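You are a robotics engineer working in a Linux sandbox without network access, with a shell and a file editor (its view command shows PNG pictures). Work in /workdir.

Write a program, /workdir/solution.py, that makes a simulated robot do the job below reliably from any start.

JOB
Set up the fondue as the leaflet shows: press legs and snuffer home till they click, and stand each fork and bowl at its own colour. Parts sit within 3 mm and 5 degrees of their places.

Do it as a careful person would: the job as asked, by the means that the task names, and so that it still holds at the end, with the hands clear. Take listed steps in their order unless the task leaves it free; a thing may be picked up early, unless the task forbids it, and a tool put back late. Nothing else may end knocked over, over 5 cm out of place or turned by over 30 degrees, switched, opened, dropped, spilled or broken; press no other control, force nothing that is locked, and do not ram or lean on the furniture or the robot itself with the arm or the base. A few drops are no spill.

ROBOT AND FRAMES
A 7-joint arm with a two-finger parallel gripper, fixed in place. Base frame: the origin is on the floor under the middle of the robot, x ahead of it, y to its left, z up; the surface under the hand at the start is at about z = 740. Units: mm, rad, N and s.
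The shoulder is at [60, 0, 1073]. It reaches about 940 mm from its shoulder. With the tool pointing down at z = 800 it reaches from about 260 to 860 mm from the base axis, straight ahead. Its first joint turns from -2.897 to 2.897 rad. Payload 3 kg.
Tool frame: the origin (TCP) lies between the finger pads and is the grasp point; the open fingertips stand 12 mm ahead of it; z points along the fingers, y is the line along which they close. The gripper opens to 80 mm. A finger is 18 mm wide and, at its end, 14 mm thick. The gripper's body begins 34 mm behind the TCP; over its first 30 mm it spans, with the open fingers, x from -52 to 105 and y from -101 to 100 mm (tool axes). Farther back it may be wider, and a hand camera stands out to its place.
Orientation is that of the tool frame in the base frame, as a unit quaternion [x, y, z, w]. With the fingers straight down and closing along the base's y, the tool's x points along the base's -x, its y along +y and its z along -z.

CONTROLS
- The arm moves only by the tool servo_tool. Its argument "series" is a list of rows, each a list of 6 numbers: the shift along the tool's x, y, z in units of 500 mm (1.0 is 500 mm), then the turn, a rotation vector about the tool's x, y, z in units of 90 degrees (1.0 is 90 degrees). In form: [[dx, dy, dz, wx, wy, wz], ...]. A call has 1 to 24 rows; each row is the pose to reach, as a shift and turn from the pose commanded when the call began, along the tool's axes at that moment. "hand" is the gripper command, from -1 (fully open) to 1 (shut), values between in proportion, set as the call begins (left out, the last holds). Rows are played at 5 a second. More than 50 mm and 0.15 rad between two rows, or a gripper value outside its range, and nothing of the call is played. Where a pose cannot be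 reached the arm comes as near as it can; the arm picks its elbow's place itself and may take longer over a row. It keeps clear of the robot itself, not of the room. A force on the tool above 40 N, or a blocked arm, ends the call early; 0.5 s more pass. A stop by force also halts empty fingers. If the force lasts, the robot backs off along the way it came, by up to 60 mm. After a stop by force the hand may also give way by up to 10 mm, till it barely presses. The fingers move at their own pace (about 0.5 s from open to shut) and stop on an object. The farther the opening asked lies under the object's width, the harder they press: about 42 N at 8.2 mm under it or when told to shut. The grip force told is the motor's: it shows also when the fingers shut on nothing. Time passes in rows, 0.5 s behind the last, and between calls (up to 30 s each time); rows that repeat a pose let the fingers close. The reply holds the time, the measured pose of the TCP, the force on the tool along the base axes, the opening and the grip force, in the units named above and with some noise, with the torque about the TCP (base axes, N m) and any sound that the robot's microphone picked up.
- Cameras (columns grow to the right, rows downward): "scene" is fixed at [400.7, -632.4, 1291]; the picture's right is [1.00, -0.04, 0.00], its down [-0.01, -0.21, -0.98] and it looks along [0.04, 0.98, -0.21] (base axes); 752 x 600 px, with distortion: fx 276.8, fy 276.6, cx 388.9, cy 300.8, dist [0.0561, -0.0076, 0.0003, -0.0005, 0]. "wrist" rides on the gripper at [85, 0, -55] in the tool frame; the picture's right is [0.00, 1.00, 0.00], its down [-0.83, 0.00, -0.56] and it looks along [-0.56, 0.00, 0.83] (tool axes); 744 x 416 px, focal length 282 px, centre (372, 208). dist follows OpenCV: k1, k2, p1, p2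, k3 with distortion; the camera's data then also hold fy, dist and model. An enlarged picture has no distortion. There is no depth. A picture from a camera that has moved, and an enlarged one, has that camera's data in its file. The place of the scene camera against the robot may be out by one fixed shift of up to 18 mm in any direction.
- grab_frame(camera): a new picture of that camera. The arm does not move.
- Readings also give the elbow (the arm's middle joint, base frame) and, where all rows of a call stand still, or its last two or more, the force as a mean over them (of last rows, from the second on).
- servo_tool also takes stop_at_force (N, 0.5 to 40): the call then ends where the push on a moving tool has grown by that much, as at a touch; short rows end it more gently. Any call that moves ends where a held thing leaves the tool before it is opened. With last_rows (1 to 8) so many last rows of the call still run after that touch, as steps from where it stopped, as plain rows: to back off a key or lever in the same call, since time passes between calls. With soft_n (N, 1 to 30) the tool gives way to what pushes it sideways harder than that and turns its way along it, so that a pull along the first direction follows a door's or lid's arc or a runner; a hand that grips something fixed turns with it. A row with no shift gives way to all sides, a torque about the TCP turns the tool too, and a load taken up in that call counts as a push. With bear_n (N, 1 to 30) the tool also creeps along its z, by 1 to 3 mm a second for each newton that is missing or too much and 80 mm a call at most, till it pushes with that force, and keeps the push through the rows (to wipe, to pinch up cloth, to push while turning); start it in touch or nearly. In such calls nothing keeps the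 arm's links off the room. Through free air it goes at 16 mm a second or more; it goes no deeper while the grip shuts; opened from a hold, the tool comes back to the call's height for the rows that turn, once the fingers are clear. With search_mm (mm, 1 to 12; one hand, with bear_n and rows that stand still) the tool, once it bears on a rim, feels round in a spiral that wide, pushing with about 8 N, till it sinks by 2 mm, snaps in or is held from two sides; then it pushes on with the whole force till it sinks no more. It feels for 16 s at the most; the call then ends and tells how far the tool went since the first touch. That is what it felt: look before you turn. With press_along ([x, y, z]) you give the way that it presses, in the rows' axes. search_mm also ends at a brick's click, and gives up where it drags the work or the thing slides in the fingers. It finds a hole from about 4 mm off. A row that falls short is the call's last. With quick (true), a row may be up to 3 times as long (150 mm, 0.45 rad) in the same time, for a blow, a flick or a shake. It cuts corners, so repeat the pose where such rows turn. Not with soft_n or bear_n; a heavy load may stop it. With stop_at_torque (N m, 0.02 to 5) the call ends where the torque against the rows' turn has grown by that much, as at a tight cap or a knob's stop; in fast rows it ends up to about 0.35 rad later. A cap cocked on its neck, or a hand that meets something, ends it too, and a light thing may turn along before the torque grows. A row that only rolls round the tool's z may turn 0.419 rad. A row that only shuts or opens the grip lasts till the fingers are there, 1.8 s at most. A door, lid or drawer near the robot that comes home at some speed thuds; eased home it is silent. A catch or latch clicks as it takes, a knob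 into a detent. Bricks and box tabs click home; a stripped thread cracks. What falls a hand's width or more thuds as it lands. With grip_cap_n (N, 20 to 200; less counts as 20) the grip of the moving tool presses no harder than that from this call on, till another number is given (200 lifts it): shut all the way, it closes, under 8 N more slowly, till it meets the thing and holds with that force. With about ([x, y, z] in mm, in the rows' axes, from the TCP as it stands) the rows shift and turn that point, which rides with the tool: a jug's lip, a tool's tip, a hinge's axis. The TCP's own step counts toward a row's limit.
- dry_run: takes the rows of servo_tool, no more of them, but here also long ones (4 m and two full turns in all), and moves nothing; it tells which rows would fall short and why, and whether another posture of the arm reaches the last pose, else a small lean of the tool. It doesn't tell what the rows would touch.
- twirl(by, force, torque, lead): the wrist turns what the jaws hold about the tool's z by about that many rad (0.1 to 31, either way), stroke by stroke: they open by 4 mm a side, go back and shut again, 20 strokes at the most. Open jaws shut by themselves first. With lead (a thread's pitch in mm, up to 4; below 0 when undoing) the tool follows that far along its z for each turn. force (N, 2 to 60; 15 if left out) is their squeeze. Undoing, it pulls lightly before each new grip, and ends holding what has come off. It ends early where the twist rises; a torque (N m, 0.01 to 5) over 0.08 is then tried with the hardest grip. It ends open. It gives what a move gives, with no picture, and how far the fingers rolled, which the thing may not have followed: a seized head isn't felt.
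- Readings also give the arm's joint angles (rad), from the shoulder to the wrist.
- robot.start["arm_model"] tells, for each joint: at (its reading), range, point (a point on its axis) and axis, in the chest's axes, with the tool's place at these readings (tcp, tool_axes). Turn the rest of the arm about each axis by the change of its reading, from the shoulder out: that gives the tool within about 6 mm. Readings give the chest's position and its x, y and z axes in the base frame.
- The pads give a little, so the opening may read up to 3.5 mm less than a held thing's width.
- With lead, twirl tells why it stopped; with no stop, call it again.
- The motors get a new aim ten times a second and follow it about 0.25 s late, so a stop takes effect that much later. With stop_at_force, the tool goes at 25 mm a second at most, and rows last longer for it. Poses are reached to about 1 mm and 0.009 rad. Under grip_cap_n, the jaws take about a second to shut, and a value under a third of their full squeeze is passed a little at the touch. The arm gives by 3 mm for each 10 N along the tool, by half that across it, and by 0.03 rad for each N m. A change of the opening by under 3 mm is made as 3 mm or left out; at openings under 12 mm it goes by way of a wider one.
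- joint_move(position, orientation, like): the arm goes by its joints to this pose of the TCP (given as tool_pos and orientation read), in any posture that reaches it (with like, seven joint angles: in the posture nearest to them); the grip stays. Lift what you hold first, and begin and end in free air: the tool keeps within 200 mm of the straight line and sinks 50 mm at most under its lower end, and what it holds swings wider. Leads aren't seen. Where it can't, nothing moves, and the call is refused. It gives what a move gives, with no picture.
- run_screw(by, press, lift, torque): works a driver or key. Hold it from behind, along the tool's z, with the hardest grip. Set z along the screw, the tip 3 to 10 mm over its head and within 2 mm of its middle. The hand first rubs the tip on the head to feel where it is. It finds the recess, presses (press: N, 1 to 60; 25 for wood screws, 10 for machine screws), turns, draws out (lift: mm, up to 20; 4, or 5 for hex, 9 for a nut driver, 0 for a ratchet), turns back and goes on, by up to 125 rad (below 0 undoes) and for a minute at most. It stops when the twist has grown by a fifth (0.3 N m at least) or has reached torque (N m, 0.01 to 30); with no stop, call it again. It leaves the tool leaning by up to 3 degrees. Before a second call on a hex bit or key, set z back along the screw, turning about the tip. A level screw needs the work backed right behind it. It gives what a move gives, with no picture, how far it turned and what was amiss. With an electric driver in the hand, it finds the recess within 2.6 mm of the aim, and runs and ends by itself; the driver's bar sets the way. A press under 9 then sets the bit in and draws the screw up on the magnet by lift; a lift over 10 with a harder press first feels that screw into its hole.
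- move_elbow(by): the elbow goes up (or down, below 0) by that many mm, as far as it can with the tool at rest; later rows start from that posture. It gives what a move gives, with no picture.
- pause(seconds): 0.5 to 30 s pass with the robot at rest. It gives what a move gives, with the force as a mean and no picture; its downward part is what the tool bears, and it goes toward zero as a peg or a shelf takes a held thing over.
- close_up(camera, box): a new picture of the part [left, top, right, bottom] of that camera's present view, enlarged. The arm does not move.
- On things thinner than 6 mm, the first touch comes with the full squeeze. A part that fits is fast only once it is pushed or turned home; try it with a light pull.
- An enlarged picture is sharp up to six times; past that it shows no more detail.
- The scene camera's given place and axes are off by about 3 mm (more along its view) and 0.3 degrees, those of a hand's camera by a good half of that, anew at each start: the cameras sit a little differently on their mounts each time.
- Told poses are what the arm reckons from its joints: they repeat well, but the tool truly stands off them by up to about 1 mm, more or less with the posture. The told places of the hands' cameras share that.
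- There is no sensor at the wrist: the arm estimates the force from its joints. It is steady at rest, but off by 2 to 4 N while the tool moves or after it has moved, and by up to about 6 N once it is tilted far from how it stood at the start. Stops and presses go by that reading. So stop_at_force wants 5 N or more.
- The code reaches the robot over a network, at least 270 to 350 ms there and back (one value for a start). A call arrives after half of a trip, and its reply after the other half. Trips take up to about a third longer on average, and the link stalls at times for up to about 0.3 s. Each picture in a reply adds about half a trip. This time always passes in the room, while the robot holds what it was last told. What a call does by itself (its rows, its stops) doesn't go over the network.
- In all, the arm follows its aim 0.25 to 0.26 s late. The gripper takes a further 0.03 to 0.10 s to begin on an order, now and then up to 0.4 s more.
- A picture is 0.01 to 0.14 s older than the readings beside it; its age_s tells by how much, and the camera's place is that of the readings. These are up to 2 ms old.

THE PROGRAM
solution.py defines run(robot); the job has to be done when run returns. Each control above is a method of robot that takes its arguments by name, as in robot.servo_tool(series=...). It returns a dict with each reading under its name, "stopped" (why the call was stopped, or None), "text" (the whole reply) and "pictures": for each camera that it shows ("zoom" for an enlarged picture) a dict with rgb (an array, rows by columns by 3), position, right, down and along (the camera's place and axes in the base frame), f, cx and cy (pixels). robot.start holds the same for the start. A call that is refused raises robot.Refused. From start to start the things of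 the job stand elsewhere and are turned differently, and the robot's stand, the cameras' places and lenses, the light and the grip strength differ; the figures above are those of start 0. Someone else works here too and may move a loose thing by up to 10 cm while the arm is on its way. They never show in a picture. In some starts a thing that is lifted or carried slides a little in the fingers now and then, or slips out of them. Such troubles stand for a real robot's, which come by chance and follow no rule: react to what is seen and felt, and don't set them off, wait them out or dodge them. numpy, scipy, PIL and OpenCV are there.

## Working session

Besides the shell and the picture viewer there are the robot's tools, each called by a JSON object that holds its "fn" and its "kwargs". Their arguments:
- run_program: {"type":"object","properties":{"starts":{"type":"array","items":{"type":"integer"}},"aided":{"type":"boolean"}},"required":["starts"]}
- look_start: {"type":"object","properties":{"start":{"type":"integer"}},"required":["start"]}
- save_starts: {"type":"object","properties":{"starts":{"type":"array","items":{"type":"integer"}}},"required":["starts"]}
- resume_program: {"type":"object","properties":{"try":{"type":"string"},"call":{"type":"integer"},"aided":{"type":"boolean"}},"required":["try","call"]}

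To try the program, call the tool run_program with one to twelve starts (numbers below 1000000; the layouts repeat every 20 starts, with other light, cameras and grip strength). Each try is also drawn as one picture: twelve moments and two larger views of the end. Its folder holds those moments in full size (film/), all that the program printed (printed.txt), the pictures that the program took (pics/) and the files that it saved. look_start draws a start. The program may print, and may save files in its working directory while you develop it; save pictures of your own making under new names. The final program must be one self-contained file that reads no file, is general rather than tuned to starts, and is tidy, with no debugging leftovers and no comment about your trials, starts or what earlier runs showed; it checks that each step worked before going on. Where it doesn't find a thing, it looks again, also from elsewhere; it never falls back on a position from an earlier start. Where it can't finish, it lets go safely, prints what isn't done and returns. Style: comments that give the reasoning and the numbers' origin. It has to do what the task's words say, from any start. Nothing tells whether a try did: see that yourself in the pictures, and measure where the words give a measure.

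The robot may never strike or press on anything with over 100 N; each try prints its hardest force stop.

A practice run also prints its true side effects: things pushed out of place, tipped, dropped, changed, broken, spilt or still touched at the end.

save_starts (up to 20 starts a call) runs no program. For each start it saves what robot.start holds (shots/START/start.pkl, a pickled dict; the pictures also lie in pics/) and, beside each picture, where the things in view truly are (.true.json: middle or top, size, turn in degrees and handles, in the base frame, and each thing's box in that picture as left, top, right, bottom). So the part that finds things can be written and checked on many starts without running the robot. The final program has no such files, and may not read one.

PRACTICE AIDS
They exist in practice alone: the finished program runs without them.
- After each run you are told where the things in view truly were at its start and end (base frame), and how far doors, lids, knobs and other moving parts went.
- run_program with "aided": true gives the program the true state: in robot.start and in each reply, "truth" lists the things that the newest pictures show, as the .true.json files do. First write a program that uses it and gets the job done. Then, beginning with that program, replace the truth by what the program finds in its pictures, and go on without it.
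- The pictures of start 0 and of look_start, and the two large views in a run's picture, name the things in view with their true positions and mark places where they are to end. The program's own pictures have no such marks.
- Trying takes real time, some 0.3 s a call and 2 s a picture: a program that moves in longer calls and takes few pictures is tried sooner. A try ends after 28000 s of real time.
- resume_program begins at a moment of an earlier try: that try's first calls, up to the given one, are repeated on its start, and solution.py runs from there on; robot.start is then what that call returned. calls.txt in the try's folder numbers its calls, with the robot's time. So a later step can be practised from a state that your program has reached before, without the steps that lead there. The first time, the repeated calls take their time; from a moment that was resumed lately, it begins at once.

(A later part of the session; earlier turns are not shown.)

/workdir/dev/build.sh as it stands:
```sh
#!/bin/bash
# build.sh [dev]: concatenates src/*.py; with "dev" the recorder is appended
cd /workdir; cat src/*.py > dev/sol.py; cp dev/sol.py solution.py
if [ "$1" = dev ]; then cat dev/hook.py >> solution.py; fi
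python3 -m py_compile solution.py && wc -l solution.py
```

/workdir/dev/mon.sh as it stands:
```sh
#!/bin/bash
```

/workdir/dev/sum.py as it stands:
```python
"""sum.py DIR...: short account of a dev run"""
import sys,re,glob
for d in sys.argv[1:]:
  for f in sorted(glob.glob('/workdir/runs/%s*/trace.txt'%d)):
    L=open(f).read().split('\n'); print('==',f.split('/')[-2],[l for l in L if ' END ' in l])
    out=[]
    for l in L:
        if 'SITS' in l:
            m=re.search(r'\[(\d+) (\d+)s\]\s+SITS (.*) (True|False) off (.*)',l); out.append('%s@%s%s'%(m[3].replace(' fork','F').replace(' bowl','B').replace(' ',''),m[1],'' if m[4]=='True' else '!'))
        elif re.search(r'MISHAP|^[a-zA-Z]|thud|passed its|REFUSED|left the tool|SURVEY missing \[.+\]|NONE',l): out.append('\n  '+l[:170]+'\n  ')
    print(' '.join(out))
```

View /tmp/m.png

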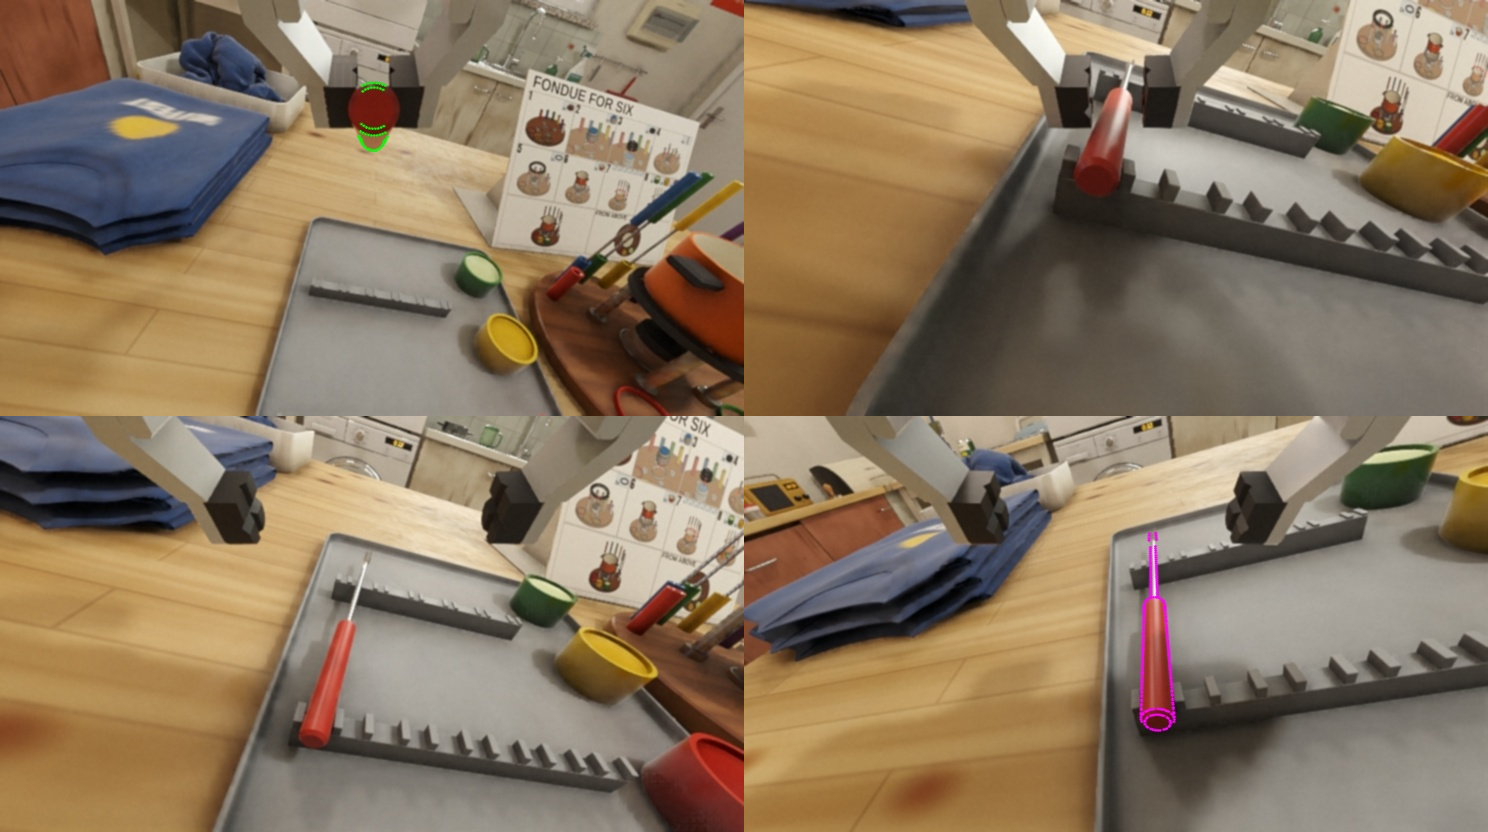

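```bash
cd /workdir
for f in runs/0[123]*/trace.txt; do d=$(dirname $f); n=$(grep -c "  took gap" $f); s=$(grep -E "MISHAP in (lift|bring|align|put|centre_fork|take_back|replan)" $f | sed -E 's/.*MISHAP in //; s/stopped in //; s/the held thing left the tool/OUT/' | tr '\n' ';'); [ -n "$s" ] && echo "$(basename $d) takes=$n $s" | cut -c1-260; done; ls -d runs/0[123]* | wc -l
```

```text
019_start3 takes=3 bring the arm fell 10 mm short;
028_start20 takes=34 bring row 4: OUT;
028_start24 takes=32 bring row 6: OUT;
028_start30 takes=31 bring row 4: OUT;
028_start31 takes=46 put it does not go into its seat;put it does not go into its seat;
028_start36 takes=35 bring row 5: OUT;bring row 5: OUT;
030_start24 takes=51 lift row 4: OUT;put it does not go into its seat;
030_start30 takes=41 lift row 5: OUT;bring row 8: OUT;
030_start41 takes=42 put it does not go into its seat;lift row 4: OUT;
030_start43 takes=25 align it can't be made out in the fingers;
030_start47 takes=32 align it can't be made out in the fingers;
030_start55 takes=49 align it can't be made out in the fingers;
031_start60 takes=72 lift row 5: OUT;lift row 4: OUT;bring row 17: OUT;lift row 5: OUT;lift row 4: OUT;
031_start63 takes=40 lift row 4: OUT;
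031_start69 takes=38 lift row 4: OUT;
031_start71 takes=34 lift row 6: OUT;
031_start73 takes=35 lift row 5: OUT;lift row 5: OUT;lift row 4: OUT;
032_start63 takes=1 lift it has slid in the fingers;
54
```

```bash
cd /workdir; dev/build.sh dev; cat dev/mon.sh; df -h /workdir | tail -1
```

```text
2140 solution.py
#!/bin/bash
/dev/vda        252G   14G   68G  17% /
```

{"fn": "run_program", "kwargs": {"starts": [76,77,78,79,80,81,82,83,84,85,86,87]}}

```text
start 76: the program ran to its end; ended at 1505 s after 1039 calls; force stops 0; side effects: none; picture: runs/033_start76/film.png
truly, at the start (base frame, mm): fondue board middle [431.0, 502.0, 777.0], turned -45.0 degrees; fondue burner middle [615.0, 127.0, 761.0], turned -45.0 degrees; pot ring middle [540.0, 252.0, 756.0], turned -45.0 degrees; fondue pot middle [663.0, 366.0, 781.0], turned -45.0 degrees; fondue fork middle [104.0, 792.0, 764.0], turned -43.0 degrees; fondue fork middle [126.0, 771.0, 764.0], turned -43.0 degrees; fondue fork middle [149.0, 750.0, 764.0], turned -43.0 degrees; fondue fork middle [171.0, 729.0, 764.0], turned -43.0 degrees; fondue fork middle [194.0, 708.0, 764.0], turned -43.0 degrees; fondue fork middle [217.0, 686.0, 764.0], turned -43.0 degrees; sauce bowl middle [193.0, 572.0, 762.0], turned -43.0 degrees; sauce bowl middle [261.0, 645.0, 762.0], turned -43.0 degrees; sauce bowl middle [330.0, 718.0, 762.0], turned -43.0 degrees; burner snuffer middle [679.0, 191.0, 757.0], turned -45.0 degrees; stove leg middle [723.0, 266.0, 786.0], turned -45.0 degrees; stove leg middle [755.0, 235.0, 786.0], turned -45.0 degrees
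truly, at the end (base frame, mm): fondue board middle [432.0, 503.0, 777.0], turned -45.0 degrees; pot ring middle [433.0, 502.0, 842.0], turned -45.0 degrees; fondue pot middle [433.0, 502.0, 878.0], turned -45.0 degrees; fondue fork middle [413.0, 618.0, 865.0], turned 44.0 degrees; fondue fork middle [459.0, 618.0, 865.0], turned 51.0 degrees; fondue fork middle [500.0, 601.0, 865.0], turned 55.0 degrees; fondue fork middle [531.0, 568.0, 865.0], turned 59.0 degrees; fondue fork middle [547.0, 527.0, 865.0], turned 46.0 degrees; fondue fork middle [548.0, 481.0, 865.0], turned -119.0 degrees; sauce bowl middle [325.0, 494.0, 778.0], turned -42.0 degrees; sauce bowl middle [357.0, 428.0, 778.0], turned -26.0 degrees; sauce bowl middle [423.0, 397.0, 778.0], turned 45.0 degrees; stove leg middle [370.0, 503.0, 803.0], turned -47.0 degrees; fondue leaflet middle [666.0, 692.0, 873.0], turned -35.0 degrees; fondue stove parts tray middle [633.0, 272.0, 755.0], turned -45.0 degrees

start 77: the program ran to its end; ended at 2524 s after 1650 calls; force stops 0; side effects: none; picture: runs/033_start77/film.png
truly, at the start (base frame, mm): fondue board middle [434.0, 359.0, 777.0], turned -45.0 degrees; fondue burner middle [615.0, -14.0, 761.0], turned -45.0 degrees; pot ring middle [540.0, 111.0, 756.0], turned -45.0 degrees; fondue pot middle [663.0, 225.0, 781.0], turned -45.0 degrees; fondue fork middle [118.0, 646.0, 764.0], turned -45.0 degrees; fondue fork middle [140.0, 624.0, 764.0], turned -45.0 degrees; fondue fork middle [162.0, 602.0, 764.0], turned -45.0 degrees; fondue fork middle [184.0, 580.0, 764.0], turned -45.0 degrees; fondue fork middle [206.0, 558.0, 764.0], turned -45.0 degrees; fondue fork middle [228.0, 536.0, 764.0], turned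 -45.0 degrees; sauce bowl middle [200.0, 422.0, 762.0], turned -45.0 degrees; sauce bowl middle [271.0, 493.0, 762.0], turned -45.0 degrees; sauce bowl middle [342.0, 563.0, 762.0], turned -45.0 degrees; burner snuffer middle [679.0, 49.0, 757.0], turned -45.0 degrees; stove leg middle [723.0, 125.0, 786.0], turned -45.0 degrees; stove leg middle [755.0, 94.0, 786.0], turned -45.0 degrees
truly, at the end (base frame, mm): fondue board middle [433.0, 359.0, 777.0], turned -46.0 degrees; fondue burner middle [434.0, 359.0, 777.0], turned -47.0 degrees; pot ring middle [434.0, 359.0, 842.0], turned -46.0 degrees; fondue pot middle [434.0, 358.0, 878.0], turned -45.0 degrees; fondue fork middle [415.0, 476.0, 865.0], turned -6.0 degrees; fondue fork middle [458.0, 474.0, 865.0], turned 30.0 degrees; fondue fork middle [500.0, 456.0, 865.0], turned 48.0 degrees; fondue fork middle [533.0, 425.0, 865.0], turned 41.0 degrees; fondue fork middle [549.0, 382.0, 865.0], turned 121.0 degrees; fondue fork middle [549.0, 338.0, 865.0], turned -103.0 degrees; sauce bowl middle [328.0, 351.0, 778.0], turned -105.0 degrees; sauce bowl middle [264.0, 365.0, 758.0], turned -5.0 degrees; sauce bowl middle [423.0, 253.0, 778.0], turned 46.0 degrees; burner snuffer middle [434.0, 359.0, 800.0], turned -48.0 degrees; stove leg middle [495.0, 359.0, 803.0], turned -56.0 degrees; stove leg middle [371.0, 360.0, 803.0], turned -48.0 degrees

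start 78: the program ran to its end; ended at 1707 s after 1106 calls; force stops 0; side effects: none; picture: runs/033_start78/film.png
truly, at the start (base frame, mm): fondue board middle [396.0, 396.0, 777.0], turned -45.0 degrees; fondue burner middle [580.0, 21.0, 761.0], turned -45.0 degrees; pot ring middle [504.0, 146.0, 756.0], turned -45.0 degrees; fondue pot middle [628.0, 260.0, 781.0], turned -45.0 degrees; fondue fork middle [82.0, 693.0, 764.0], turned -45.0 degrees; fondue fork middle [103.0, 671.0, 764.0], turned -45.0 degrees; fondue fork middle [125.0, 649.0, 764.0], turned -45.0 degrees; fondue fork middle [147.0, 627.0, 764.0], turned -45.0 degrees; fondue fork middle [169.0, 604.0, 764.0], turned -45.0 degrees; fondue fork middle [191.0, 582.0, 764.0], turned -45.0 degrees; sauce bowl middle [162.0, 469.0, 762.0], turned -45.0 degrees; sauce bowl middle [233.0, 539.0, 762.0], turned -45.0 degrees; sauce bowl middle [305.0, 609.0, 762.0], turned -45.0 degrees; burner snuffer middle [643.0, 85.0, 757.0], turned -45.0 degrees; stove leg middle [688.0, 160.0, 786.0], turned -45.0 degrees; stove leg middle [719.0, 129.0, 786.0], turned -45.0 degrees
truly, at the end (base frame, mm): fondue board middle [397.0, 397.0, 777.0], turned -45.0 degrees; fondue burner middle [397.0, 396.0, 777.0], turned -44.0 degrees; pot ring middle [397.0, 397.0, 842.0], turned -45.0 degrees; fondue pot middle [397.0, 396.0, 878.0], turned -46.0 degrees; fondue fork middle [376.0, 513.0, 865.0], turned 1.0 degrees; fondue fork middle [421.0, 513.0, 865.0], turned 25.0 degrees; fondue fork middle [461.0, 495.0, 865.0], turned 69.0 degrees; fondue fork middle [494.0, 462.0, 865.0], turned 59.0 degrees; fondue fork middle [512.0, 421.0, 865.0], turned 102.0 degrees;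 fondue fork middle [513.0, 375.0, 865.0], turned -95.0 degrees; sauce bowl middle [290.0, 388.0, 778.0], turned -46.0 degrees; sauce bowl middle [321.0, 321.0, 778.0], turned -30.0 degrees; sauce bowl middle [387.0, 291.0, 778.0], turned 44.0 degrees; burner snuffer middle [397.0, 396.0, 800.0], turned -41.0 degrees; stove leg middle [459.0, 396.0, 803.0], turned -42.0 degrees; stove leg middle [335.0, 397.0, 803.0], turned -52.0 degrees

start 79: the program ran to its end; ended at 1463 s after 938 calls; force stops 0; side effects: none; picture: runs/033_start79/film.png
truly, at the start (base frame, mm): fondue board middle [566.0, 99.0, 777.0], turned -89.0 degrees; fondue burner middle [425.0, -295.0, 761.0], turned -90.0 degrees; pot ring middle [460.0, -153.0, 756.0], turned -90.0 degrees; fondue pot middle [628.0, -160.0, 781.0], turned -90.0 degrees; fondue fork middle [540.0, 523.0, 764.0], turned -90.0 degrees; fondue fork middle [540.0, 492.0, 764.0], turned -90.0 degrees; fondue fork middle [540.0, 461.0, 764.0], turned -90.0 degrees; fondue fork middle [540.0, 430.0, 764.0], turned -90.0 degrees; fondue fork middle [540.0, 399.0, 764.0], turned -90.0 degrees; fondue fork middle [540.0, 368.0, 764.0], turned -90.0 degrees; sauce bowl middle [440.0, 307.0, 762.0], turned -90.0 degrees; sauce bowl middle [540.0, 307.0, 762.0], turned -90.0 degrees; sauce bowl middle [640.0, 307.0, 762.0], turned -90.0 degrees; burner snuffer middle [515.0, -295.0, 757.0], turned -90.0 degrees; stove leg middle [600.0, -273.0, 786.0], turned -90.0 degrees; stove leg middle [600.0, -317.0, 786.0], turned -90.0 degrees
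truly, at the end (base frame, mm): fondue board middle [566.0, 99.0, 777.0], turned -89.0 degrees; fondue burner middle [566.0, 99.0, 777.0], turned -89.0 degrees; pot ring middle [567.0, 99.0, 842.0], turned -89.0 degrees; fondue pot middle [567.0, 99.0, 878.0], turned -89.0 degrees; fondue fork middle [632.0, 198.0, 865.0], turned -32.0 degrees; fondue fork middle [665.0, 165.0, 865.0], turned 122.0 degrees; fondue fork middle [682.0, 124.0, 865.0], turned -79.0 degrees; fondue fork middle [684.0, 79.0, 865.0], turned 79.0 degrees; fondue fork middle [667.0, 37.0, 865.0], turned -9.0 degrees; fondue fork middle [636.0, 5.0, 865.0], turned -140.0 degrees; sauce bowl middle [484.0, 167.0, 778.0], turned -124.0 degrees; sauce bowl middle [460.0, 98.0, 778.0], turned -32.0 degrees; sauce bowl middle [486.0, 29.0, 778.0], turned -92.0 degrees; stove leg middle [611.0, 56.0, 803.0], turned -97.0 degrees; stove leg middle [523.0, 55.0, 803.0], turned -90.0 degrees; fondue leaflet middle [868.0, 67.0, 873.0], turned -97.0 degrees

start 80: the program ran to its end; ended at 1357 s after 791 calls; force stops 0; side effects: none; picture: runs/033_start80/film.png
truly, at the start (base frame, mm): fondue board middle [382.0, 315.0, 777.0], turned -46.0 degrees; fondue burner middle [580.0, -50.0, 761.0], turned -45.0 degrees; pot ring middle [504.0, 76.0, 756.0], turned -45.0 degrees; fondue pot middle [628.0, 189.0, 781.0], turned -45.0 degrees; fondue fork middle [74.0, 602.0, 764.0], turned -45.0 degrees; fondue fork middle [95.0, 580.0, 764.0], turned -45.0 degrees; fondue fork middle [117.0, 558.0, 764.0], turned -45.0 degrees; fondue fork middle [139.0, 536.0, 764.0], turned -45.0 degrees; fondue fork middle [161.0, 514.0, 764.0], turned -45.0 degrees; fondue fork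 middle [183.0, 492.0, 764.0], turned -45.0 degrees; sauce bowl middle [156.0, 379.0, 762.0], turned -45.0 degrees; sauce bowl middle [226.0, 449.0, 762.0], turned -45.0 degrees; sauce bowl middle [297.0, 520.0, 762.0], turned -45.0 degrees; burner snuffer middle [643.0, 14.0, 757.0], turned -45.0 degrees; stove leg middle [688.0, 90.0, 786.0], turned -45.0 degrees; stove leg middle [719.0, 59.0, 786.0], turned -45.0 degrees
truly, at the end (base frame, mm): fondue board middle [381.0, 316.0, 777.0], turned -46.0 degrees; fondue burner middle [382.0, 315.0, 777.0], turned -45.0 degrees; pot ring middle [382.0, 315.0, 842.0], turned -46.0 degrees; fondue pot middle [383.0, 316.0, 878.0], turned 134.0 degrees; fondue fork middle [364.0, 432.0, 865.0], turned 18.0 degrees; fondue fork middle [407.0, 431.0, 865.0], turned 26.0 degrees; fondue fork middle [448.0, 413.0, 865.0], turned 38.0 degrees; fondue fork middle [480.0, 380.0, 865.0], turned 45.0 degrees; fondue fork middle [498.0, 339.0, 865.0], turned 103.0 degrees; fondue fork middle [498.0, 293.0, 865.0], turned -96.0 degrees; sauce bowl middle [275.0, 308.0, 778.0], turned -27.0 degrees; sauce bowl middle [306.0, 243.0, 778.0], turned 22.0 degrees; sauce bowl middle [371.0, 211.0, 778.0], turned 12.0 degrees; burner snuffer middle [382.0, 315.0, 800.0], turned -49.0 degrees; stove leg middle [443.0, 315.0, 803.0], turned -41.0 degrees; stove leg middle [319.0, 317.0, 803.0], turned -46.0 degrees

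start 81: the program ran to its end; ended at 1439 s after 957 calls; force stops 0; side effects: none; picture: runs/033_start81/film.png
truly, at the start (base frame, mm): fondue board middle [361.0, 431.0, 777.0], turned -45.0 degrees; fondue burner middle [544.0, 56.0, 761.0], turned -45.0 degrees; pot ring middle [469.0, 182.0, 756.0], turned -45.0 degrees; fondue pot middle [593.0, 295.0, 781.0], turned -45.0 degrees; fondue fork middle [35.0, 715.0, 764.0], turned -46.0 degrees; fondue fork middle [56.0, 693.0, 764.0], turned -46.0 degrees; fondue fork middle [78.0, 670.0, 764.0], turned -46.0 degrees; fondue fork middle [99.0, 648.0, 764.0], turned -46.0 degrees; fondue fork middle [120.0, 625.0, 764.0], turned -46.0 degrees; fondue fork middle [142.0, 603.0, 764.0], turned -46.0 degrees; sauce bowl middle [111.0, 490.0, 762.0], turned -46.0 degrees; sauce bowl middle [184.0, 559.0, 762.0], turned -46.0 degrees; sauce bowl middle [256.0, 628.0, 762.0], turned -46.0 degrees; burner snuffer middle [608.0, 120.0, 757.0], turned -45.0 degrees; stove leg middle [653.0, 196.0, 786.0], turned -45.0 degrees; stove leg middle [684.0, 165.0, 786.0], turned -45.0 degrees
truly, at the end (base frame, mm): fondue board middle [361.0, 431.0, 777.0], turned -45.0 degrees; fondue pot middle [361.0, 431.0, 878.0], turned -45.0 degrees; fondue fork middle [341.0, 548.0, 865.0], turned 43.0 degrees; fondue fork middle [384.0, 547.0, 865.0], turned 31.0 degrees; fondue fork middle [426.0, 528.0, 865.0], turned 45.0 degrees; fondue fork middle [460.0, 497.0, 865.0], turned 50.0 degrees; fondue fork middle [476.0, 454.0, 865.0], turned 115.0 degrees; fondue fork middle [477.0, 410.0, 865.0], turned -92.0 degrees; sauce bowl middle [254.0, 421.0, 778.0], turned -45.0 degrees; sauce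 bowl middle [287.0, 356.0, 778.0], turned 12.0 degrees; sauce bowl middle [352.0, 326.0, 778.0], turned 144.0 degrees; fondue leaflet middle [545.0, 645.0, 873.0], turned -44.0 degrees; fondue stove parts tray middle [562.0, 201.0, 755.0], turned -45.0 degrees; fondue forks tray middle [116.0, 629.0, 752.0], turned -46.0 degrees

start 82: the program ran to its end; ended at 1617 s after 1042 calls; force stops 0; side effects: none; picture: runs/033_start82/film.png
truly, at the start (base frame, mm): fondue board middle [426.0, 429.0, 777.0], turned -45.0 degrees; fondue burner middle [607.0, 53.0, 761.0], turned -45.0 degrees; pot ring middle [533.0, 178.0, 756.0], turned -45.0 degrees; fondue pot middle [657.0, 291.0, 781.0], turned -45.0 degrees; fondue fork middle [111.0, 726.0, 764.0], turned -45.0 degrees; fondue fork middle [133.0, 704.0, 764.0], turned -45.0 degrees; fondue fork middle [155.0, 682.0, 764.0], turned -45.0 degrees; fondue fork middle [178.0, 660.0, 764.0], turned -45.0 degrees; fondue fork middle [200.0, 638.0, 764.0], turned -45.0 degrees; fondue fork middle [222.0, 616.0, 764.0], turned -45.0 degrees; sauce bowl middle [194.0, 502.0, 762.0], turned -45.0 degrees; sauce bowl middle [265.0, 573.0, 762.0], turned -45.0 degrees; sauce bowl middle [335.0, 645.0, 762.0], turned -45.0 degrees; burner snuffer middle [672.0, 116.0, 757.0], turned -45.0 degrees; stove leg middle [717.0, 191.0, 786.0], turned -45.0 degrees; stove leg middle [748.0, 160.0, 786.0], turned -45.0 degrees
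truly, at the end (base frame, mm): fondue board middle [426.0, 430.0, 777.0], turned -45.0 degrees; fondue burner middle [427.0, 430.0, 777.0], turned -44.0 degrees; pot ring middle [427.0, 429.0, 842.0], turned -45.0 degrees; fondue pot middle [427.0, 430.0, 878.0], turned -45.0 degrees; fondue fork middle [407.0, 545.0, 865.0], turned 16.0 degrees; fondue fork middle [451.0, 544.0, 865.0], turned 46.0 degrees; fondue fork middle [492.0, 527.0, 865.0], turned 45.0 degrees; fondue fork middle [525.0, 496.0, 865.0], turned 22.0 degrees; fondue fork middle [542.0, 454.0, 865.0], turned 31.0 degrees; fondue fork middle [542.0, 409.0, 865.0], turned -98.0 degrees; sauce bowl middle [322.0, 420.0, 778.0], turned -42.0 degrees; sauce bowl middle [352.0, 355.0, 778.0], turned 22.0 degrees; sauce bowl middle [417.0, 323.0, 778.0], turned 46.0 degrees; burner snuffer middle [427.0, 430.0, 800.0], turned -44.0 degrees; stove leg middle [488.0, 430.0, 803.0], turned -48.0 degrees; stove leg middle [364.0, 430.0, 803.0], turned -52.0 degrees

start 83: the program ran to its end; ended at 1574 s after 1045 calls; force stops 0; side effects: none; picture: runs/033_start83/film.png
truly, at the start (base frame, mm): fondue board middle [467.0, 325.0, 777.0], turned -45.0 degrees; fondue burner middle [651.0, -49.0, 761.0], turned -45.0 degrees; pot ring middle [575.0, 76.0, 756.0], turned -45.0 degrees; fondue pot middle [699.0, 190.0, 781.0], turned -45.0 degrees; fondue fork middle [144.0, 606.0, 764.0], turned -43.0 degrees; fondue fork middle [166.0, 585.0, 764.0], turned -43.0 degrees; fondue fork middle [189.0, 563.0, 764.0], turned -43.0 degrees; fondue fork middle [211.0, 542.0, 764.0], turned -43.0 degrees; fondue fork middle [234.0, 521.0, 764.0], turned -43.0 degrees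; fondue fork middle [256.0, 499.0, 764.0], turned -43.0 degrees; sauce bowl middle [232.0, 385.0, 762.0], turned -43.0 degrees; sauce bowl middle [301.0, 458.0, 762.0], turned -43.0 degrees; sauce bowl middle [370.0, 530.0, 762.0], turned -43.0 degrees; burner snuffer middle [714.0, 14.0, 757.0], turned -45.0 degrees; stove leg middle [759.0, 90.0, 786.0], turned -45.0 degrees; stove leg middle [790.0, 59.0, 786.0], turned -45.0 degrees
truly, at the end (base frame, mm): fondue board middle [467.0, 325.0, 777.0], turned -45.0 degrees; fondue burner middle [467.0, 326.0, 777.0], turned -49.0 degrees; pot ring middle [467.0, 325.0, 842.0], turned -45.0 degrees; fondue pot middle [468.0, 326.0, 878.0], turned -45.0 degrees; fondue fork middle [448.0, 442.0, 865.0], turned -7.0 degrees; fondue fork middle [493.0, 440.0, 865.0], turned 22.0 degrees; fondue fork middle [534.0, 423.0, 865.0], turned 38.0 degrees; fondue fork middle [566.0, 391.0, 865.0], turned 43.0 degrees; fondue fork middle [583.0, 349.0, 865.0], turned 24.0 degrees; fondue fork middle [582.0, 304.0, 865.0], turned 7.0 degrees; sauce bowl middle [362.0, 316.0, 778.0], turned -42.0 degrees; sauce bowl middle [392.0, 251.0, 778.0], turned 22.0 degrees; sauce bowl middle [457.0, 220.0, 778.0], turned 3.0 degrees; burner snuffer middle [467.0, 326.0, 800.0], turned -47.0 degrees; stove leg middle [529.0, 325.0, 803.0], turned -48.0 degrees; stove leg middle [405.0, 326.0, 803.0], turned -45.0 degrees

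start 84: the program ran to its end; ended at 2156 s after 1556 calls; force stops 0; side effects: none; picture: runs/033_start84/film.png
truly, at the start (base frame, mm): fondue board middle [431.0, 502.0, 777.0], turned -45.0 degrees; fondue burner middle [615.0, 127.0, 761.0], turned -45.0 degrees; pot ring middle [540.0, 252.0, 756.0], turned -45.0 degrees; fondue pot middle [663.0, 366.0, 781.0], turned -45.0 degrees; fondue fork middle [101.0, 782.0, 764.0], turned -44.0 degrees; fondue fork middle [123.0, 761.0, 764.0], turned -44.0 degrees; fondue fork middle [145.0, 739.0, 764.0], turned -44.0 degrees; fondue fork middle [167.0, 718.0, 764.0], turned -44.0 degrees; fondue fork middle [190.0, 696.0, 764.0], turned -44.0 degrees; fondue fork middle [212.0, 675.0, 764.0], turned -44.0 degrees; sauce bowl middle [186.0, 560.0, 762.0], turned -44.0 degrees; sauce bowl middle [256.0, 632.0, 762.0], turned -44.0 degrees; sauce bowl middle [325.0, 704.0, 762.0], turned -44.0 degrees; burner snuffer middle [679.0, 191.0, 757.0], turned -45.0 degrees; stove leg middle [723.0, 267.0, 786.0], turned -45.0 degrees; stove leg middle [754.0, 235.0, 786.0], turned -45.0 degrees
truly, at the end (base frame, mm): fondue board middle [431.0, 502.0, 777.0], turned -45.0 degrees; pot ring middle [432.0, 502.0, 842.0], turned -45.0 degrees; fondue pot middle [433.0, 502.0, 878.0], turned -45.0 degrees; fondue fork middle [412.0, 618.0, 865.0], turned 76.0 degrees; fondue fork middle [457.0, 618.0, 865.0], turned 54.0 degrees; fondue fork middle [498.0, 600.0, 865.0], turned 60.0 degrees; fondue fork middle [530.0, 568.0, 865.0], turned 56.0 degrees; fondue fork middle [547.0, 527.0, 865.0], turned 39.0 degrees; fondue fork middle [548.0, 481.0, 865.0], turned -120.0 degrees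; sauce bowl middle [326.0, 494.0, 778.0], turned -64.0 degrees; sauce bowl middle [356.0, 428.0, 778.0], turned -30.0 degrees; sauce bowl middle [421.0, 396.0, 778.0], turned 70.0 degrees; fondue leaflet middle [606.0, 748.0, 873.0], turned -46.0 degrees; fondue stove parts tray middle [633.0, 272.0, 755.0], turned -45.0 degrees

start 85: the program ran to its end; ended at 1446 s after 935 calls; force stops 0; side effects: none; picture: runs/033_start85/film.png
truly, at the start (base frame, mm): fondue board middle [361.0, 502.0, 777.0], turned -45.0 degrees; fondue burner middle [544.0, 127.0, 761.0], turned -45.0 degrees; pot ring middle [469.0, 252.0, 756.0], turned -45.0 degrees; fondue pot middle [593.0, 366.0, 781.0], turned -45.0 degrees; fondue fork middle [36.0, 796.0, 764.0], turned -43.0 degrees; fondue fork middle [58.0, 775.0, 764.0], turned -43.0 degrees; fondue fork middle [81.0, 754.0, 764.0], turned -43.0 degrees; fondue fork middle [104.0, 733.0, 764.0], turned -43.0 degrees; fondue fork middle [126.0, 712.0, 764.0], turned -43.0 degrees; fondue fork middle [149.0, 691.0, 764.0], turned -43.0 degrees; sauce bowl middle [126.0, 576.0, 762.0], turned -43.0 degrees; sauce bowl middle [194.0, 649.0, 762.0], turned -43.0 degrees; sauce bowl middle [262.0, 722.0, 762.0], turned -43.0 degrees; burner snuffer middle [608.0, 191.0, 757.0], turned -45.0 degrees; stove leg middle [653.0, 267.0, 786.0], turned -45.0 degrees; stove leg middle [684.0, 235.0, 786.0], turned -45.0 degrees
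truly, at the end (base frame, mm): fondue board middle [361.0, 503.0, 777.0], turned -45.0 degrees; fondue burner middle [361.0, 504.0, 777.0], turned -42.0 degrees; pot ring middle [362.0, 503.0, 842.0], turned -45.0 degrees; fondue pot middle [363.0, 504.0, 878.0], turned -45.0 degrees; fondue fork middle [341.0, 620.0, 865.0], turned 65.0 degrees; fondue fork middle [386.0, 618.0, 865.0], turned 91.0 degrees; fondue fork middle [427.0, 600.0, 865.0], turned 84.0 degrees; fondue fork middle [459.0, 569.0, 865.0], turned 44.0 degrees; fondue fork middle [477.0, 527.0, 865.0], turned 97.0 degrees; fondue fork middle [478.0, 483.0, 865.0], turned -106.0 degrees; sauce bowl middle [254.0, 494.0, 778.0], turned -102.0 degrees; sauce bowl middle [286.0, 427.0, 778.0], turned -30.0 degrees; sauce bowl middle [352.0, 397.0, 778.0], turned 30.0 degrees; burner snuffer middle [361.0, 504.0, 800.0], turned -47.0 degrees; stove leg middle [423.0, 503.0, 803.0], turned -44.0 degrees; stove leg middle [299.0, 503.0, 803.0], turned -36.0 degrees

start 86: the program ran to its end; ended at 1308 s after 829 calls; force stops 0; side effects: none; picture: runs/033_start86/film.png
truly, at the start (base frame, mm): fondue board middle [467.0, 467.0, 777.0], turned -45.0 degrees; fondue burner middle [651.0, 92.0, 761.0], turned -45.0 degrees; pot ring middle [575.0, 217.0, 756.0], turned -45.0 degrees; fondue pot middle [699.0, 331.0, 781.0], turned -45.0 degrees; fondue fork middle [142.0, 758.0, 764.0], turned -45.0 degrees; fondue fork middle [164.0, 736.0, 764.0], turned -45.0 degrees; fondue fork middle [186.0, 714.0, 764.0], turned -45.0 degrees; fondue fork middle [208.0, 692.0, 764.0], turned -45.0 degrees; fondue fork middle [230.0, 670.0, 764.0], turned -45.0 degrees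; fondue fork middle [252.0, 649.0, 764.0], turned -45.0 degrees; sauce bowl middle [225.0, 535.0, 762.0], turned -45.0 degrees; sauce bowl middle [295.0, 606.0, 762.0], turned -45.0 degrees; sauce bowl middle [366.0, 676.0, 762.0], turned -45.0 degrees; burner snuffer middle [714.0, 156.0, 757.0], turned -45.0 degrees; stove leg middle [759.0, 231.0, 786.0], turned -45.0 degrees; stove leg middle [790.0, 200.0, 786.0], turned -45.0 degrees
truly, at the end (base frame, mm): fondue board middle [467.0, 467.0, 777.0], turned -45.0 degrees; pot ring middle [468.0, 467.0, 842.0], turned -45.0 degrees; fondue pot middle [468.0, 467.0, 878.0], turned -45.0 degrees; fondue fork middle [447.0, 584.0, 865.0], turned 55.0 degrees; fondue fork middle [492.0, 583.0, 865.0], turned 52.0 degrees; fondue fork middle [533.0, 565.0, 865.0], turned 58.0 degrees; fondue fork middle [564.0, 533.0, 865.0], turned 45.0 degrees; fondue fork middle [583.0, 492.0, 865.0], turned 39.0 degrees; fondue fork middle [583.0, 445.0, 865.0], turned -98.0 degrees; sauce bowl middle [362.0, 458.0, 778.0], turned -49.0 degrees; sauce bowl middle [392.0, 392.0, 778.0], turned -30.0 degrees; sauce bowl middle [458.0, 361.0, 778.0], turned 44.0 degrees; fondue leaflet middle [652.0, 670.0, 873.0], turned -44.0 degrees; fondue stove parts tray middle [668.0, 237.0, 755.0], turned -45.0 degrees

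start 87: the program ran to its end; ended at 1708 s after 1181 calls; force stops 0; side effects: none; picture: runs/033_start87/film.png
truly, at the start (base frame, mm): fondue board middle [361.0, 502.0, 777.0], turned -45.0 degrees; fondue burner middle [544.0, 127.0, 761.0], turned -45.0 degrees; pot ring middle [469.0, 252.0, 756.0], turned -45.0 degrees; fondue pot middle [593.0, 366.0, 781.0], turned -45.0 degrees; fondue fork middle [28.0, 785.0, 764.0], turned -43.0 degrees; fondue fork middle [51.0, 764.0, 764.0], turned -43.0 degrees; fondue fork middle [74.0, 743.0, 764.0], turned -43.0 degrees; fondue fork middle [96.0, 722.0, 764.0], turned -43.0 degrees; fondue fork middle [119.0, 701.0, 764.0], turned -43.0 degrees; fondue fork middle [142.0, 680.0, 764.0], turned -43.0 degrees; sauce bowl middle [118.0, 565.0, 762.0], turned -43.0 degrees; sauce bowl middle [186.0, 638.0, 762.0], turned -43.0 degrees; sauce bowl middle [255.0, 711.0, 762.0], turned -43.0 degrees; burner snuffer middle [608.0, 191.0, 757.0], turned -45.0 degrees; stove leg middle [653.0, 267.0, 786.0], turned -45.0 degrees; stove leg middle [684.0, 235.0, 786.0], turned -45.0 degrees
truly, at the end (base frame, mm): fondue board middle [360.0, 502.0, 777.0], turned -45.0 degrees; fondue pot middle [361.0, 502.0, 878.0], turned -45.0 degrees; fondue fork middle [340.0, 618.0, 865.0], turned 68.0 degrees; fondue fork middle [385.0, 618.0, 865.0], turned 93.0 degrees; fondue fork middle [427.0, 599.0, 865.0], turned 86.0 degrees; fondue fork middle [458.0, 567.0, 865.0], turned 48.0 degrees; fondue fork middle [475.0, 526.0, 865.0], turned 34.0 degrees; fondue fork middle [476.0, 481.0, 865.0], turned -105.0 degrees; sauce bowl middle [255.0, 494.0, 778.0], turned -94.0 degrees;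 sauce bowl middle [285.0, 427.0, 778.0], turned -22.0 degrees; sauce bowl middle [351.0, 396.0, 778.0], turned 42.0 degrees; fondue leaflet middle [577.0, 731.0, 873.0], turned -50.0 degrees; fondue stove parts tray middle [562.0, 272.0, 755.0], turned -45.0 degrees
```

```bash
cd /workdir; python3 dev/sum.py 033 | sed -E 's/(white|purple|yellow|green|blue|red)F@[0-9]+!? ?//g' | grep -vE '^\s*$' | cut -c1-220; grep -c PLANR runs/033*/trace.txt | tr '\n' ' '
```

```text
== 033_start76 ['[1039 3465s] END cpu 185 mem 351']
burner@44 snuffer@71 leg1@101 leg2@126 leg3@150 leg4@174 ring@194 pot@216 greenB@968 yellowB@991 redB@1012 greenB@1016 yellowB@1019 redB@1022 pot@1039 
  The fondue is set up.
== 033_start77 ['[1650 5307s] END cpu 356 mem 503']
burner@46 snuffer@68 leg1@94 leg2@119 leg3@142 leg4@171 ring@190 pot@210 
  [1439 4690s]    REFUSED joint_move it found no way there; nothing moved {'position': [331.4, 546.17, 1120.0], 'like': [-0.52, -0.69, 1.51, 2.0, 0.34, 0.87, 0.79]} from [ 
   greenB@1462 
  [1474 4824s]     servo_tool STOP stopped in row 10: the held thing left the tool; the commanded pose is now  [] z 820.9 gap 0.0
  [1474 4824s] MISHAP in bring stopped in row 10: the held thing left the tool
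  yellow bowl: stopped in row 10: the held thing left the tool
  [1487 4884s] MISHAP in go the arm finds no posture for it
  yellow bowl: the arm finds no posture for it
  [1493 4922s] MISHAP in go the arm finds no posture for it
  yellow bowl: the arm finds no posture for it
  [1499 4961s] MISHAP in go the arm finds no posture for it
  yellow bowl: the arm finds no posture for it
  [1505 4996s] MISHAP in go the arm finds no posture for it
  yellow bowl: the arm finds no posture for it
  [1511 5043s] MISHAP in go the arm finds no posture for it
  yellow bowl: the arm finds no posture for it
   redB@1542 
  [1542 5121s] PLAN yellow bowl (-123.1 -117.3 -0.4 lean 0.1 yaw -3) NONE 0.2s
  [1542 5121s] PLAN yellow bowl (393.6 -133.2 3.2 lean 0.1 yaw 2) NONE 0.4s
  [1542 5122s] PLAN yellow bowl (392.9 -43.1 3.3 lean 0.1 yaw 2) NONE 0.4s
  [1542 5122s] PLAN yellow bowl (257.1 68.3 4.0 lean 0.1 yaw 0) NONE 0.3s
  yellow bowl: no grip takes it to its seat
   greenB@1546 redB@1549 pot@1568 
  [1577 5177s] PLAN yellow bowl (-122.3 -116.5 1.4 lean 0.3 yaw -4) NONE 0.3s
  [1577 5178s] PLAN yellow bowl (394.5 -131.6 3.8 lean 0.1 yaw 2) NONE 0.4s
  [1577 5178s] PLAN yellow bowl (393.5 -41.5 3.9 lean 0.1 yaw 2) NONE 0.3s
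  [1577 5178s] PLAN yellow bowl (257.5 69.6 4.6 lean 0.1 yaw 0) NONE 0.3s
  yellow bowl: no grip takes it to its seat
  [1583 5190s] PLAN yellow bowl (-122.5 -116.7 0.9 lean 0.1 yaw -10) NONE 0.3s
  [1583 5190s] PLAN yellow bowl (394.5 -131.6 3.8 lean 0.1 yaw 2) NONE 0.4s
  [1583 5191s] PLAN yellow bowl (393.5 -41.5 3.9 lean 0.1 yaw 2) NONE 0.4s
  [1583 5191s] PLAN yellow bowl (257.5 69.6 4.6 lean 0.1 yaw 0) NONE 0.3s
  yellow bowl: no grip takes it to its seat
   greenB@1587 redB@1590 pot@1610 
  [1619 5253s] PLAN yellow bowl (-122.5 -116.9 0.6 lean 0.2 yaw 3) NONE 0.3s
  [1619 5253s] PLAN yellow bowl (394.0 -131.8 3.6 lean 0.1 yaw 2) NONE 0.4s
  [1619 5253s] PLAN yellow bowl (393.1 -41.6 3.7 lean 0.0 yaw 2) NONE 0.4s
  [1619 5254s] PLAN yellow bowl (257.1 69.5 4.4 lean 0.1 yaw 0) NONE 0.3s
  yellow bowl: no grip takes it to its seat
  [1625 5267s] PLAN yellow bowl (-122.9 -116.8 0.6 lean 0.2 yaw -9) NONE 0.2s
  [1625 5267s] PLAN yellow bowl (394.0 -131.8 3.6 lean 0.1 yaw 2) NONE 0.4s
  [1625 5267s] PLAN yellow bowl (393.1 -41.6 3.7 lean 0.0 yaw 2) NONE 0.3s
  [1625 5268s] PLAN yellow bowl (257.1 69.5 4.4 lean 0.1 yaw 0) NONE 0.3s
  yellow bowl: no grip takes it to its seat
   greenB@1629 redB@1632 pot@1650 
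  Not set up: yellow bowl
== 033_start78 ['[1106 3872s] END cpu 207 mem 346']
burner@46 
  [57 248s]     servo_tool STOP stopped in row 5: the held thing left the tool; the commanded pose is now t [] z 837.9 gap 0.0
  [57 248s] MISHAP in lift stopped in row 5: the held thing left the tool
  snuffer: stopped in row 5: the held thing left the tool
   snuffer@87 leg1@109 leg2@130 leg3@153 leg4@178 ring@198 pot@219 
  [277 1145s]     servo_tool STOP stopped in row 6: the held thing left the tool; the commanded pose is now t [] z 847.2 gap 0.0
  [277 1145s] MISHAP in lift stopped in row 6: the held thing left the tool
  yellow fork: stopped in row 6: the held thing left the tool
  [318 1306s]     servo_tool STOP stopped in row 9: the held thing left the tool; the commanded pose is now t ['heard: thud'] z 888.8 gap 0.0
  [318 1306s] MISHAP in lift stopped in row 9: the held thing left the tool
  green fork: stopped in row 9: the held thing left the tool
   greenB@1026 yellowB@1051 
  [1055 3777s]    REFUSED joint_move it found no way there; nothing moved {'position': [157.65, 470.99, 1120.0], 'like': [0.19, -0.0, 1.45, 2.0, -0.65, 1.63, -0.88]} from [
   redB@1075 greenB@1079 yellowB@1082 redB@1085 pot@1106 
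  The fondue is set up.
== 033_start79 ['[938 3440s] END cpu 175 mem 436']
burner@45 snuffer@67 leg1@88 leg2@112 
  [145 593s] MISHAP in put it does not go into its seat
  leg 3: it does not go into its seat
   leg3@184 leg4@209 ring@230 pot@252 
  [834 3162s] MISHAP in take it is not between the fingers
  green bowl: it is not between the fingers
   greenB@864 yellowB@887 redB@908 greenB@912 yellowB@915 redB@918 pot@938 
  The fondue is set up.
== 033_start80 ['[791 3150s] END cpu 182 mem 418']
burner@46 snuffer@70 leg1@93 leg2@117 leg3@140 leg4@164 ring@184 pot@206 
  [674 2751s]    REFUSED joint_move it found no way there; nothing moved {'position': [293.8, 519.08, 1120.0], 'like': [-0.24, -0.52, 1.36, 2.14, 0.07, 0.84, 1.02]} from [ 
  [680 2772s] MISHAP in take it is not where it was
  green bowl: it is not where it was
   greenB@714 yellowB@738 redB@762 greenB@766 yellowB@769 redB@772 pot@791 
  The fondue is set up.
== 033_start81 ['[957 3435s] END cpu 184 mem 334']
burner@44 snuffer@64 leg1@85 leg2@107 leg3@131 leg4@153 ring@174 pot@196 
  [852 3123s]    REFUSED joint_move it found no way there; nothing moved {'position': [243.66, 556.82, 1120.0], 'like': [-0.31, -0.51, 1.53, 2.01, 0.02, 0.97, 1.22]} from [
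  [852 3123s] MISHAP in go the arm finds no posture for it
  green bowl: the arm finds no posture for it
   greenB@881 yellowB@905 redB@927 greenB@931 yellowB@934 redB@937 pot@957 
  The fondue is set up.
== 033_start82 ['[1042 3670s] END cpu 195 mem 354']
burner@50 snuffer@73 leg1@98 leg2@121 leg3@144 leg4@169 ring@189 pot@212 
  [272 1153s]     servo_tool STOP stopped in row 5: the held thing left the tool; the commanded pose is now t [] z 828.3 gap 0.0
  [272 1153s] MISHAP in lift stopped in row 5: the held thing left the tool
  yellow fork: stopped in row 5: the held thing left the tool
   greenB@971 yellowB@991 redB@1013 greenB@1017 yellowB@1020 redB@1023 pot@1042 
  The fondue is set up.
== 033_start83 ['[1045 3655s] END cpu 203 mem 374']
burner@47 snuffer@67 leg1@90 leg2@114 leg3@136 leg4@159 ring@178 pot@199 
  [944 3372s]    REFUSED joint_move it found no way there; nothing moved {'position': [366.04, 528.3, 1120.0], 'like': [-0.58, -0.75, 1.48, 2.02, 0.47, 0.86, 0.63]} from [-
   greenB@969 yellowB@993 redB@1014 greenB@1018 yellowB@1021 redB@1024 pot@1045 
  The fondue is set up.
== 033_start84 ['[1556 4802s] END cpu 260 mem 376']
burner@44 snuffer@65 leg1@92 leg2@114 leg3@138 
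  [150 607s]     servo_tool STOP stopped in row 4: the held thing left the tool; the commanded pose is now t [] z 868.3 gap 0.0
  [150 607s] MISHAP in lift stopped in row 4: the held thing left the tool
  leg 4: stopped in row 4: the held thing left the tool
   leg4@185 ring@206 pot@228 
  [1430 4482s]     servo_tool STOP stopped in row 5: the held thing left the tool; the commanded pose is now t [] z 832.7 gap 0.0
  [1430 4482s] MISHAP in lift stopped in row 5: the held thing left the tool
  green bowl: stopped in row 5: the held thing left the tool
   greenB@1463 yellowB@1488 
  [1493 4658s] MISHAP in take it is not where it was
  red bowl: it is not where it was
   redB@1525 greenB@1529 yellowB@1532 redB@1535 pot@1556 
  The fondue is set up.
== 033_start85 ['[935 3318s] END cpu 172 mem 377']
burner@43 snuffer@69 leg1@92 leg2@114 leg3@138 leg4@161 ring@180 pot@201 greenB@861 yellowB@884 redB@905 greenB@909 yellowB@912 redB@915 pot@935 
  The fondue is set up.
== 033_start86 ['[829 3012s] END cpu 162 mem 349']
burner@46 snuffer@66 leg1@86 leg2@111 leg3@133 leg4@161 ring@183 pot@204 
  [215 826s]     servo_tool STOP stopped in row 4: the held thing left the tool; the commanded pose is now t [] z 819.1 gap 0.0
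  [215 826s] MISHAP in lift stopped in row 4: the held thing left the tool
  white fork: stopped in row 4: the held thing left the tool
   greenB@751 yellowB@778 redB@799 greenB@803 yellowB@806 redB@809 pot@829 
  The fondue is set up.
== 033_start87 ['[1181 3963s] END cpu 206 mem 455']
  [28 136s] MISHAP in take it is not where it was
  burner: it is not where it was
   burner@57 snuffer@80 leg1@116 leg2@145 leg3@168 leg4@190 ring@214 pot@235 greenB@1082 yellowB@1112 
  [1123 3849s]     servo_tool STOP stopped in row 4: the held thing left the tool; the commanded pose is now t [] z 822.5 gap 10.1
  [1123 3849s] MISHAP in lift stopped in row 4: the held thing left the tool
  red bowl: stopped in row 4: the held thing left the tool
  [1124 3850s]     servo_tool STOP stopped in row 1: the held thing left the tool; the commanded pose is now t [] z 822.3 gap 0.0
   redB@1152 greenB@1156 yellowB@1159 redB@1162 pot@1181 
  The fondue is set up.
runs/033_start76/trace.txt:22 runs/033_start77/trace.txt:39 runs/033_start78/trace.txt:21 runs/033_start79/trace.txt:16 runs/033_start80/trace.txt:10 runs/033_start81/trace.txt:18 runs/033_start82/trace.txt:22 runs/033_start83/trace.txt:22 runs/033_start84/trace.txt:36 runs/033_start85/trace.txt:19 runs/033_start86/trace.txt:14 runs/033_start87/trace.txt:25 
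```

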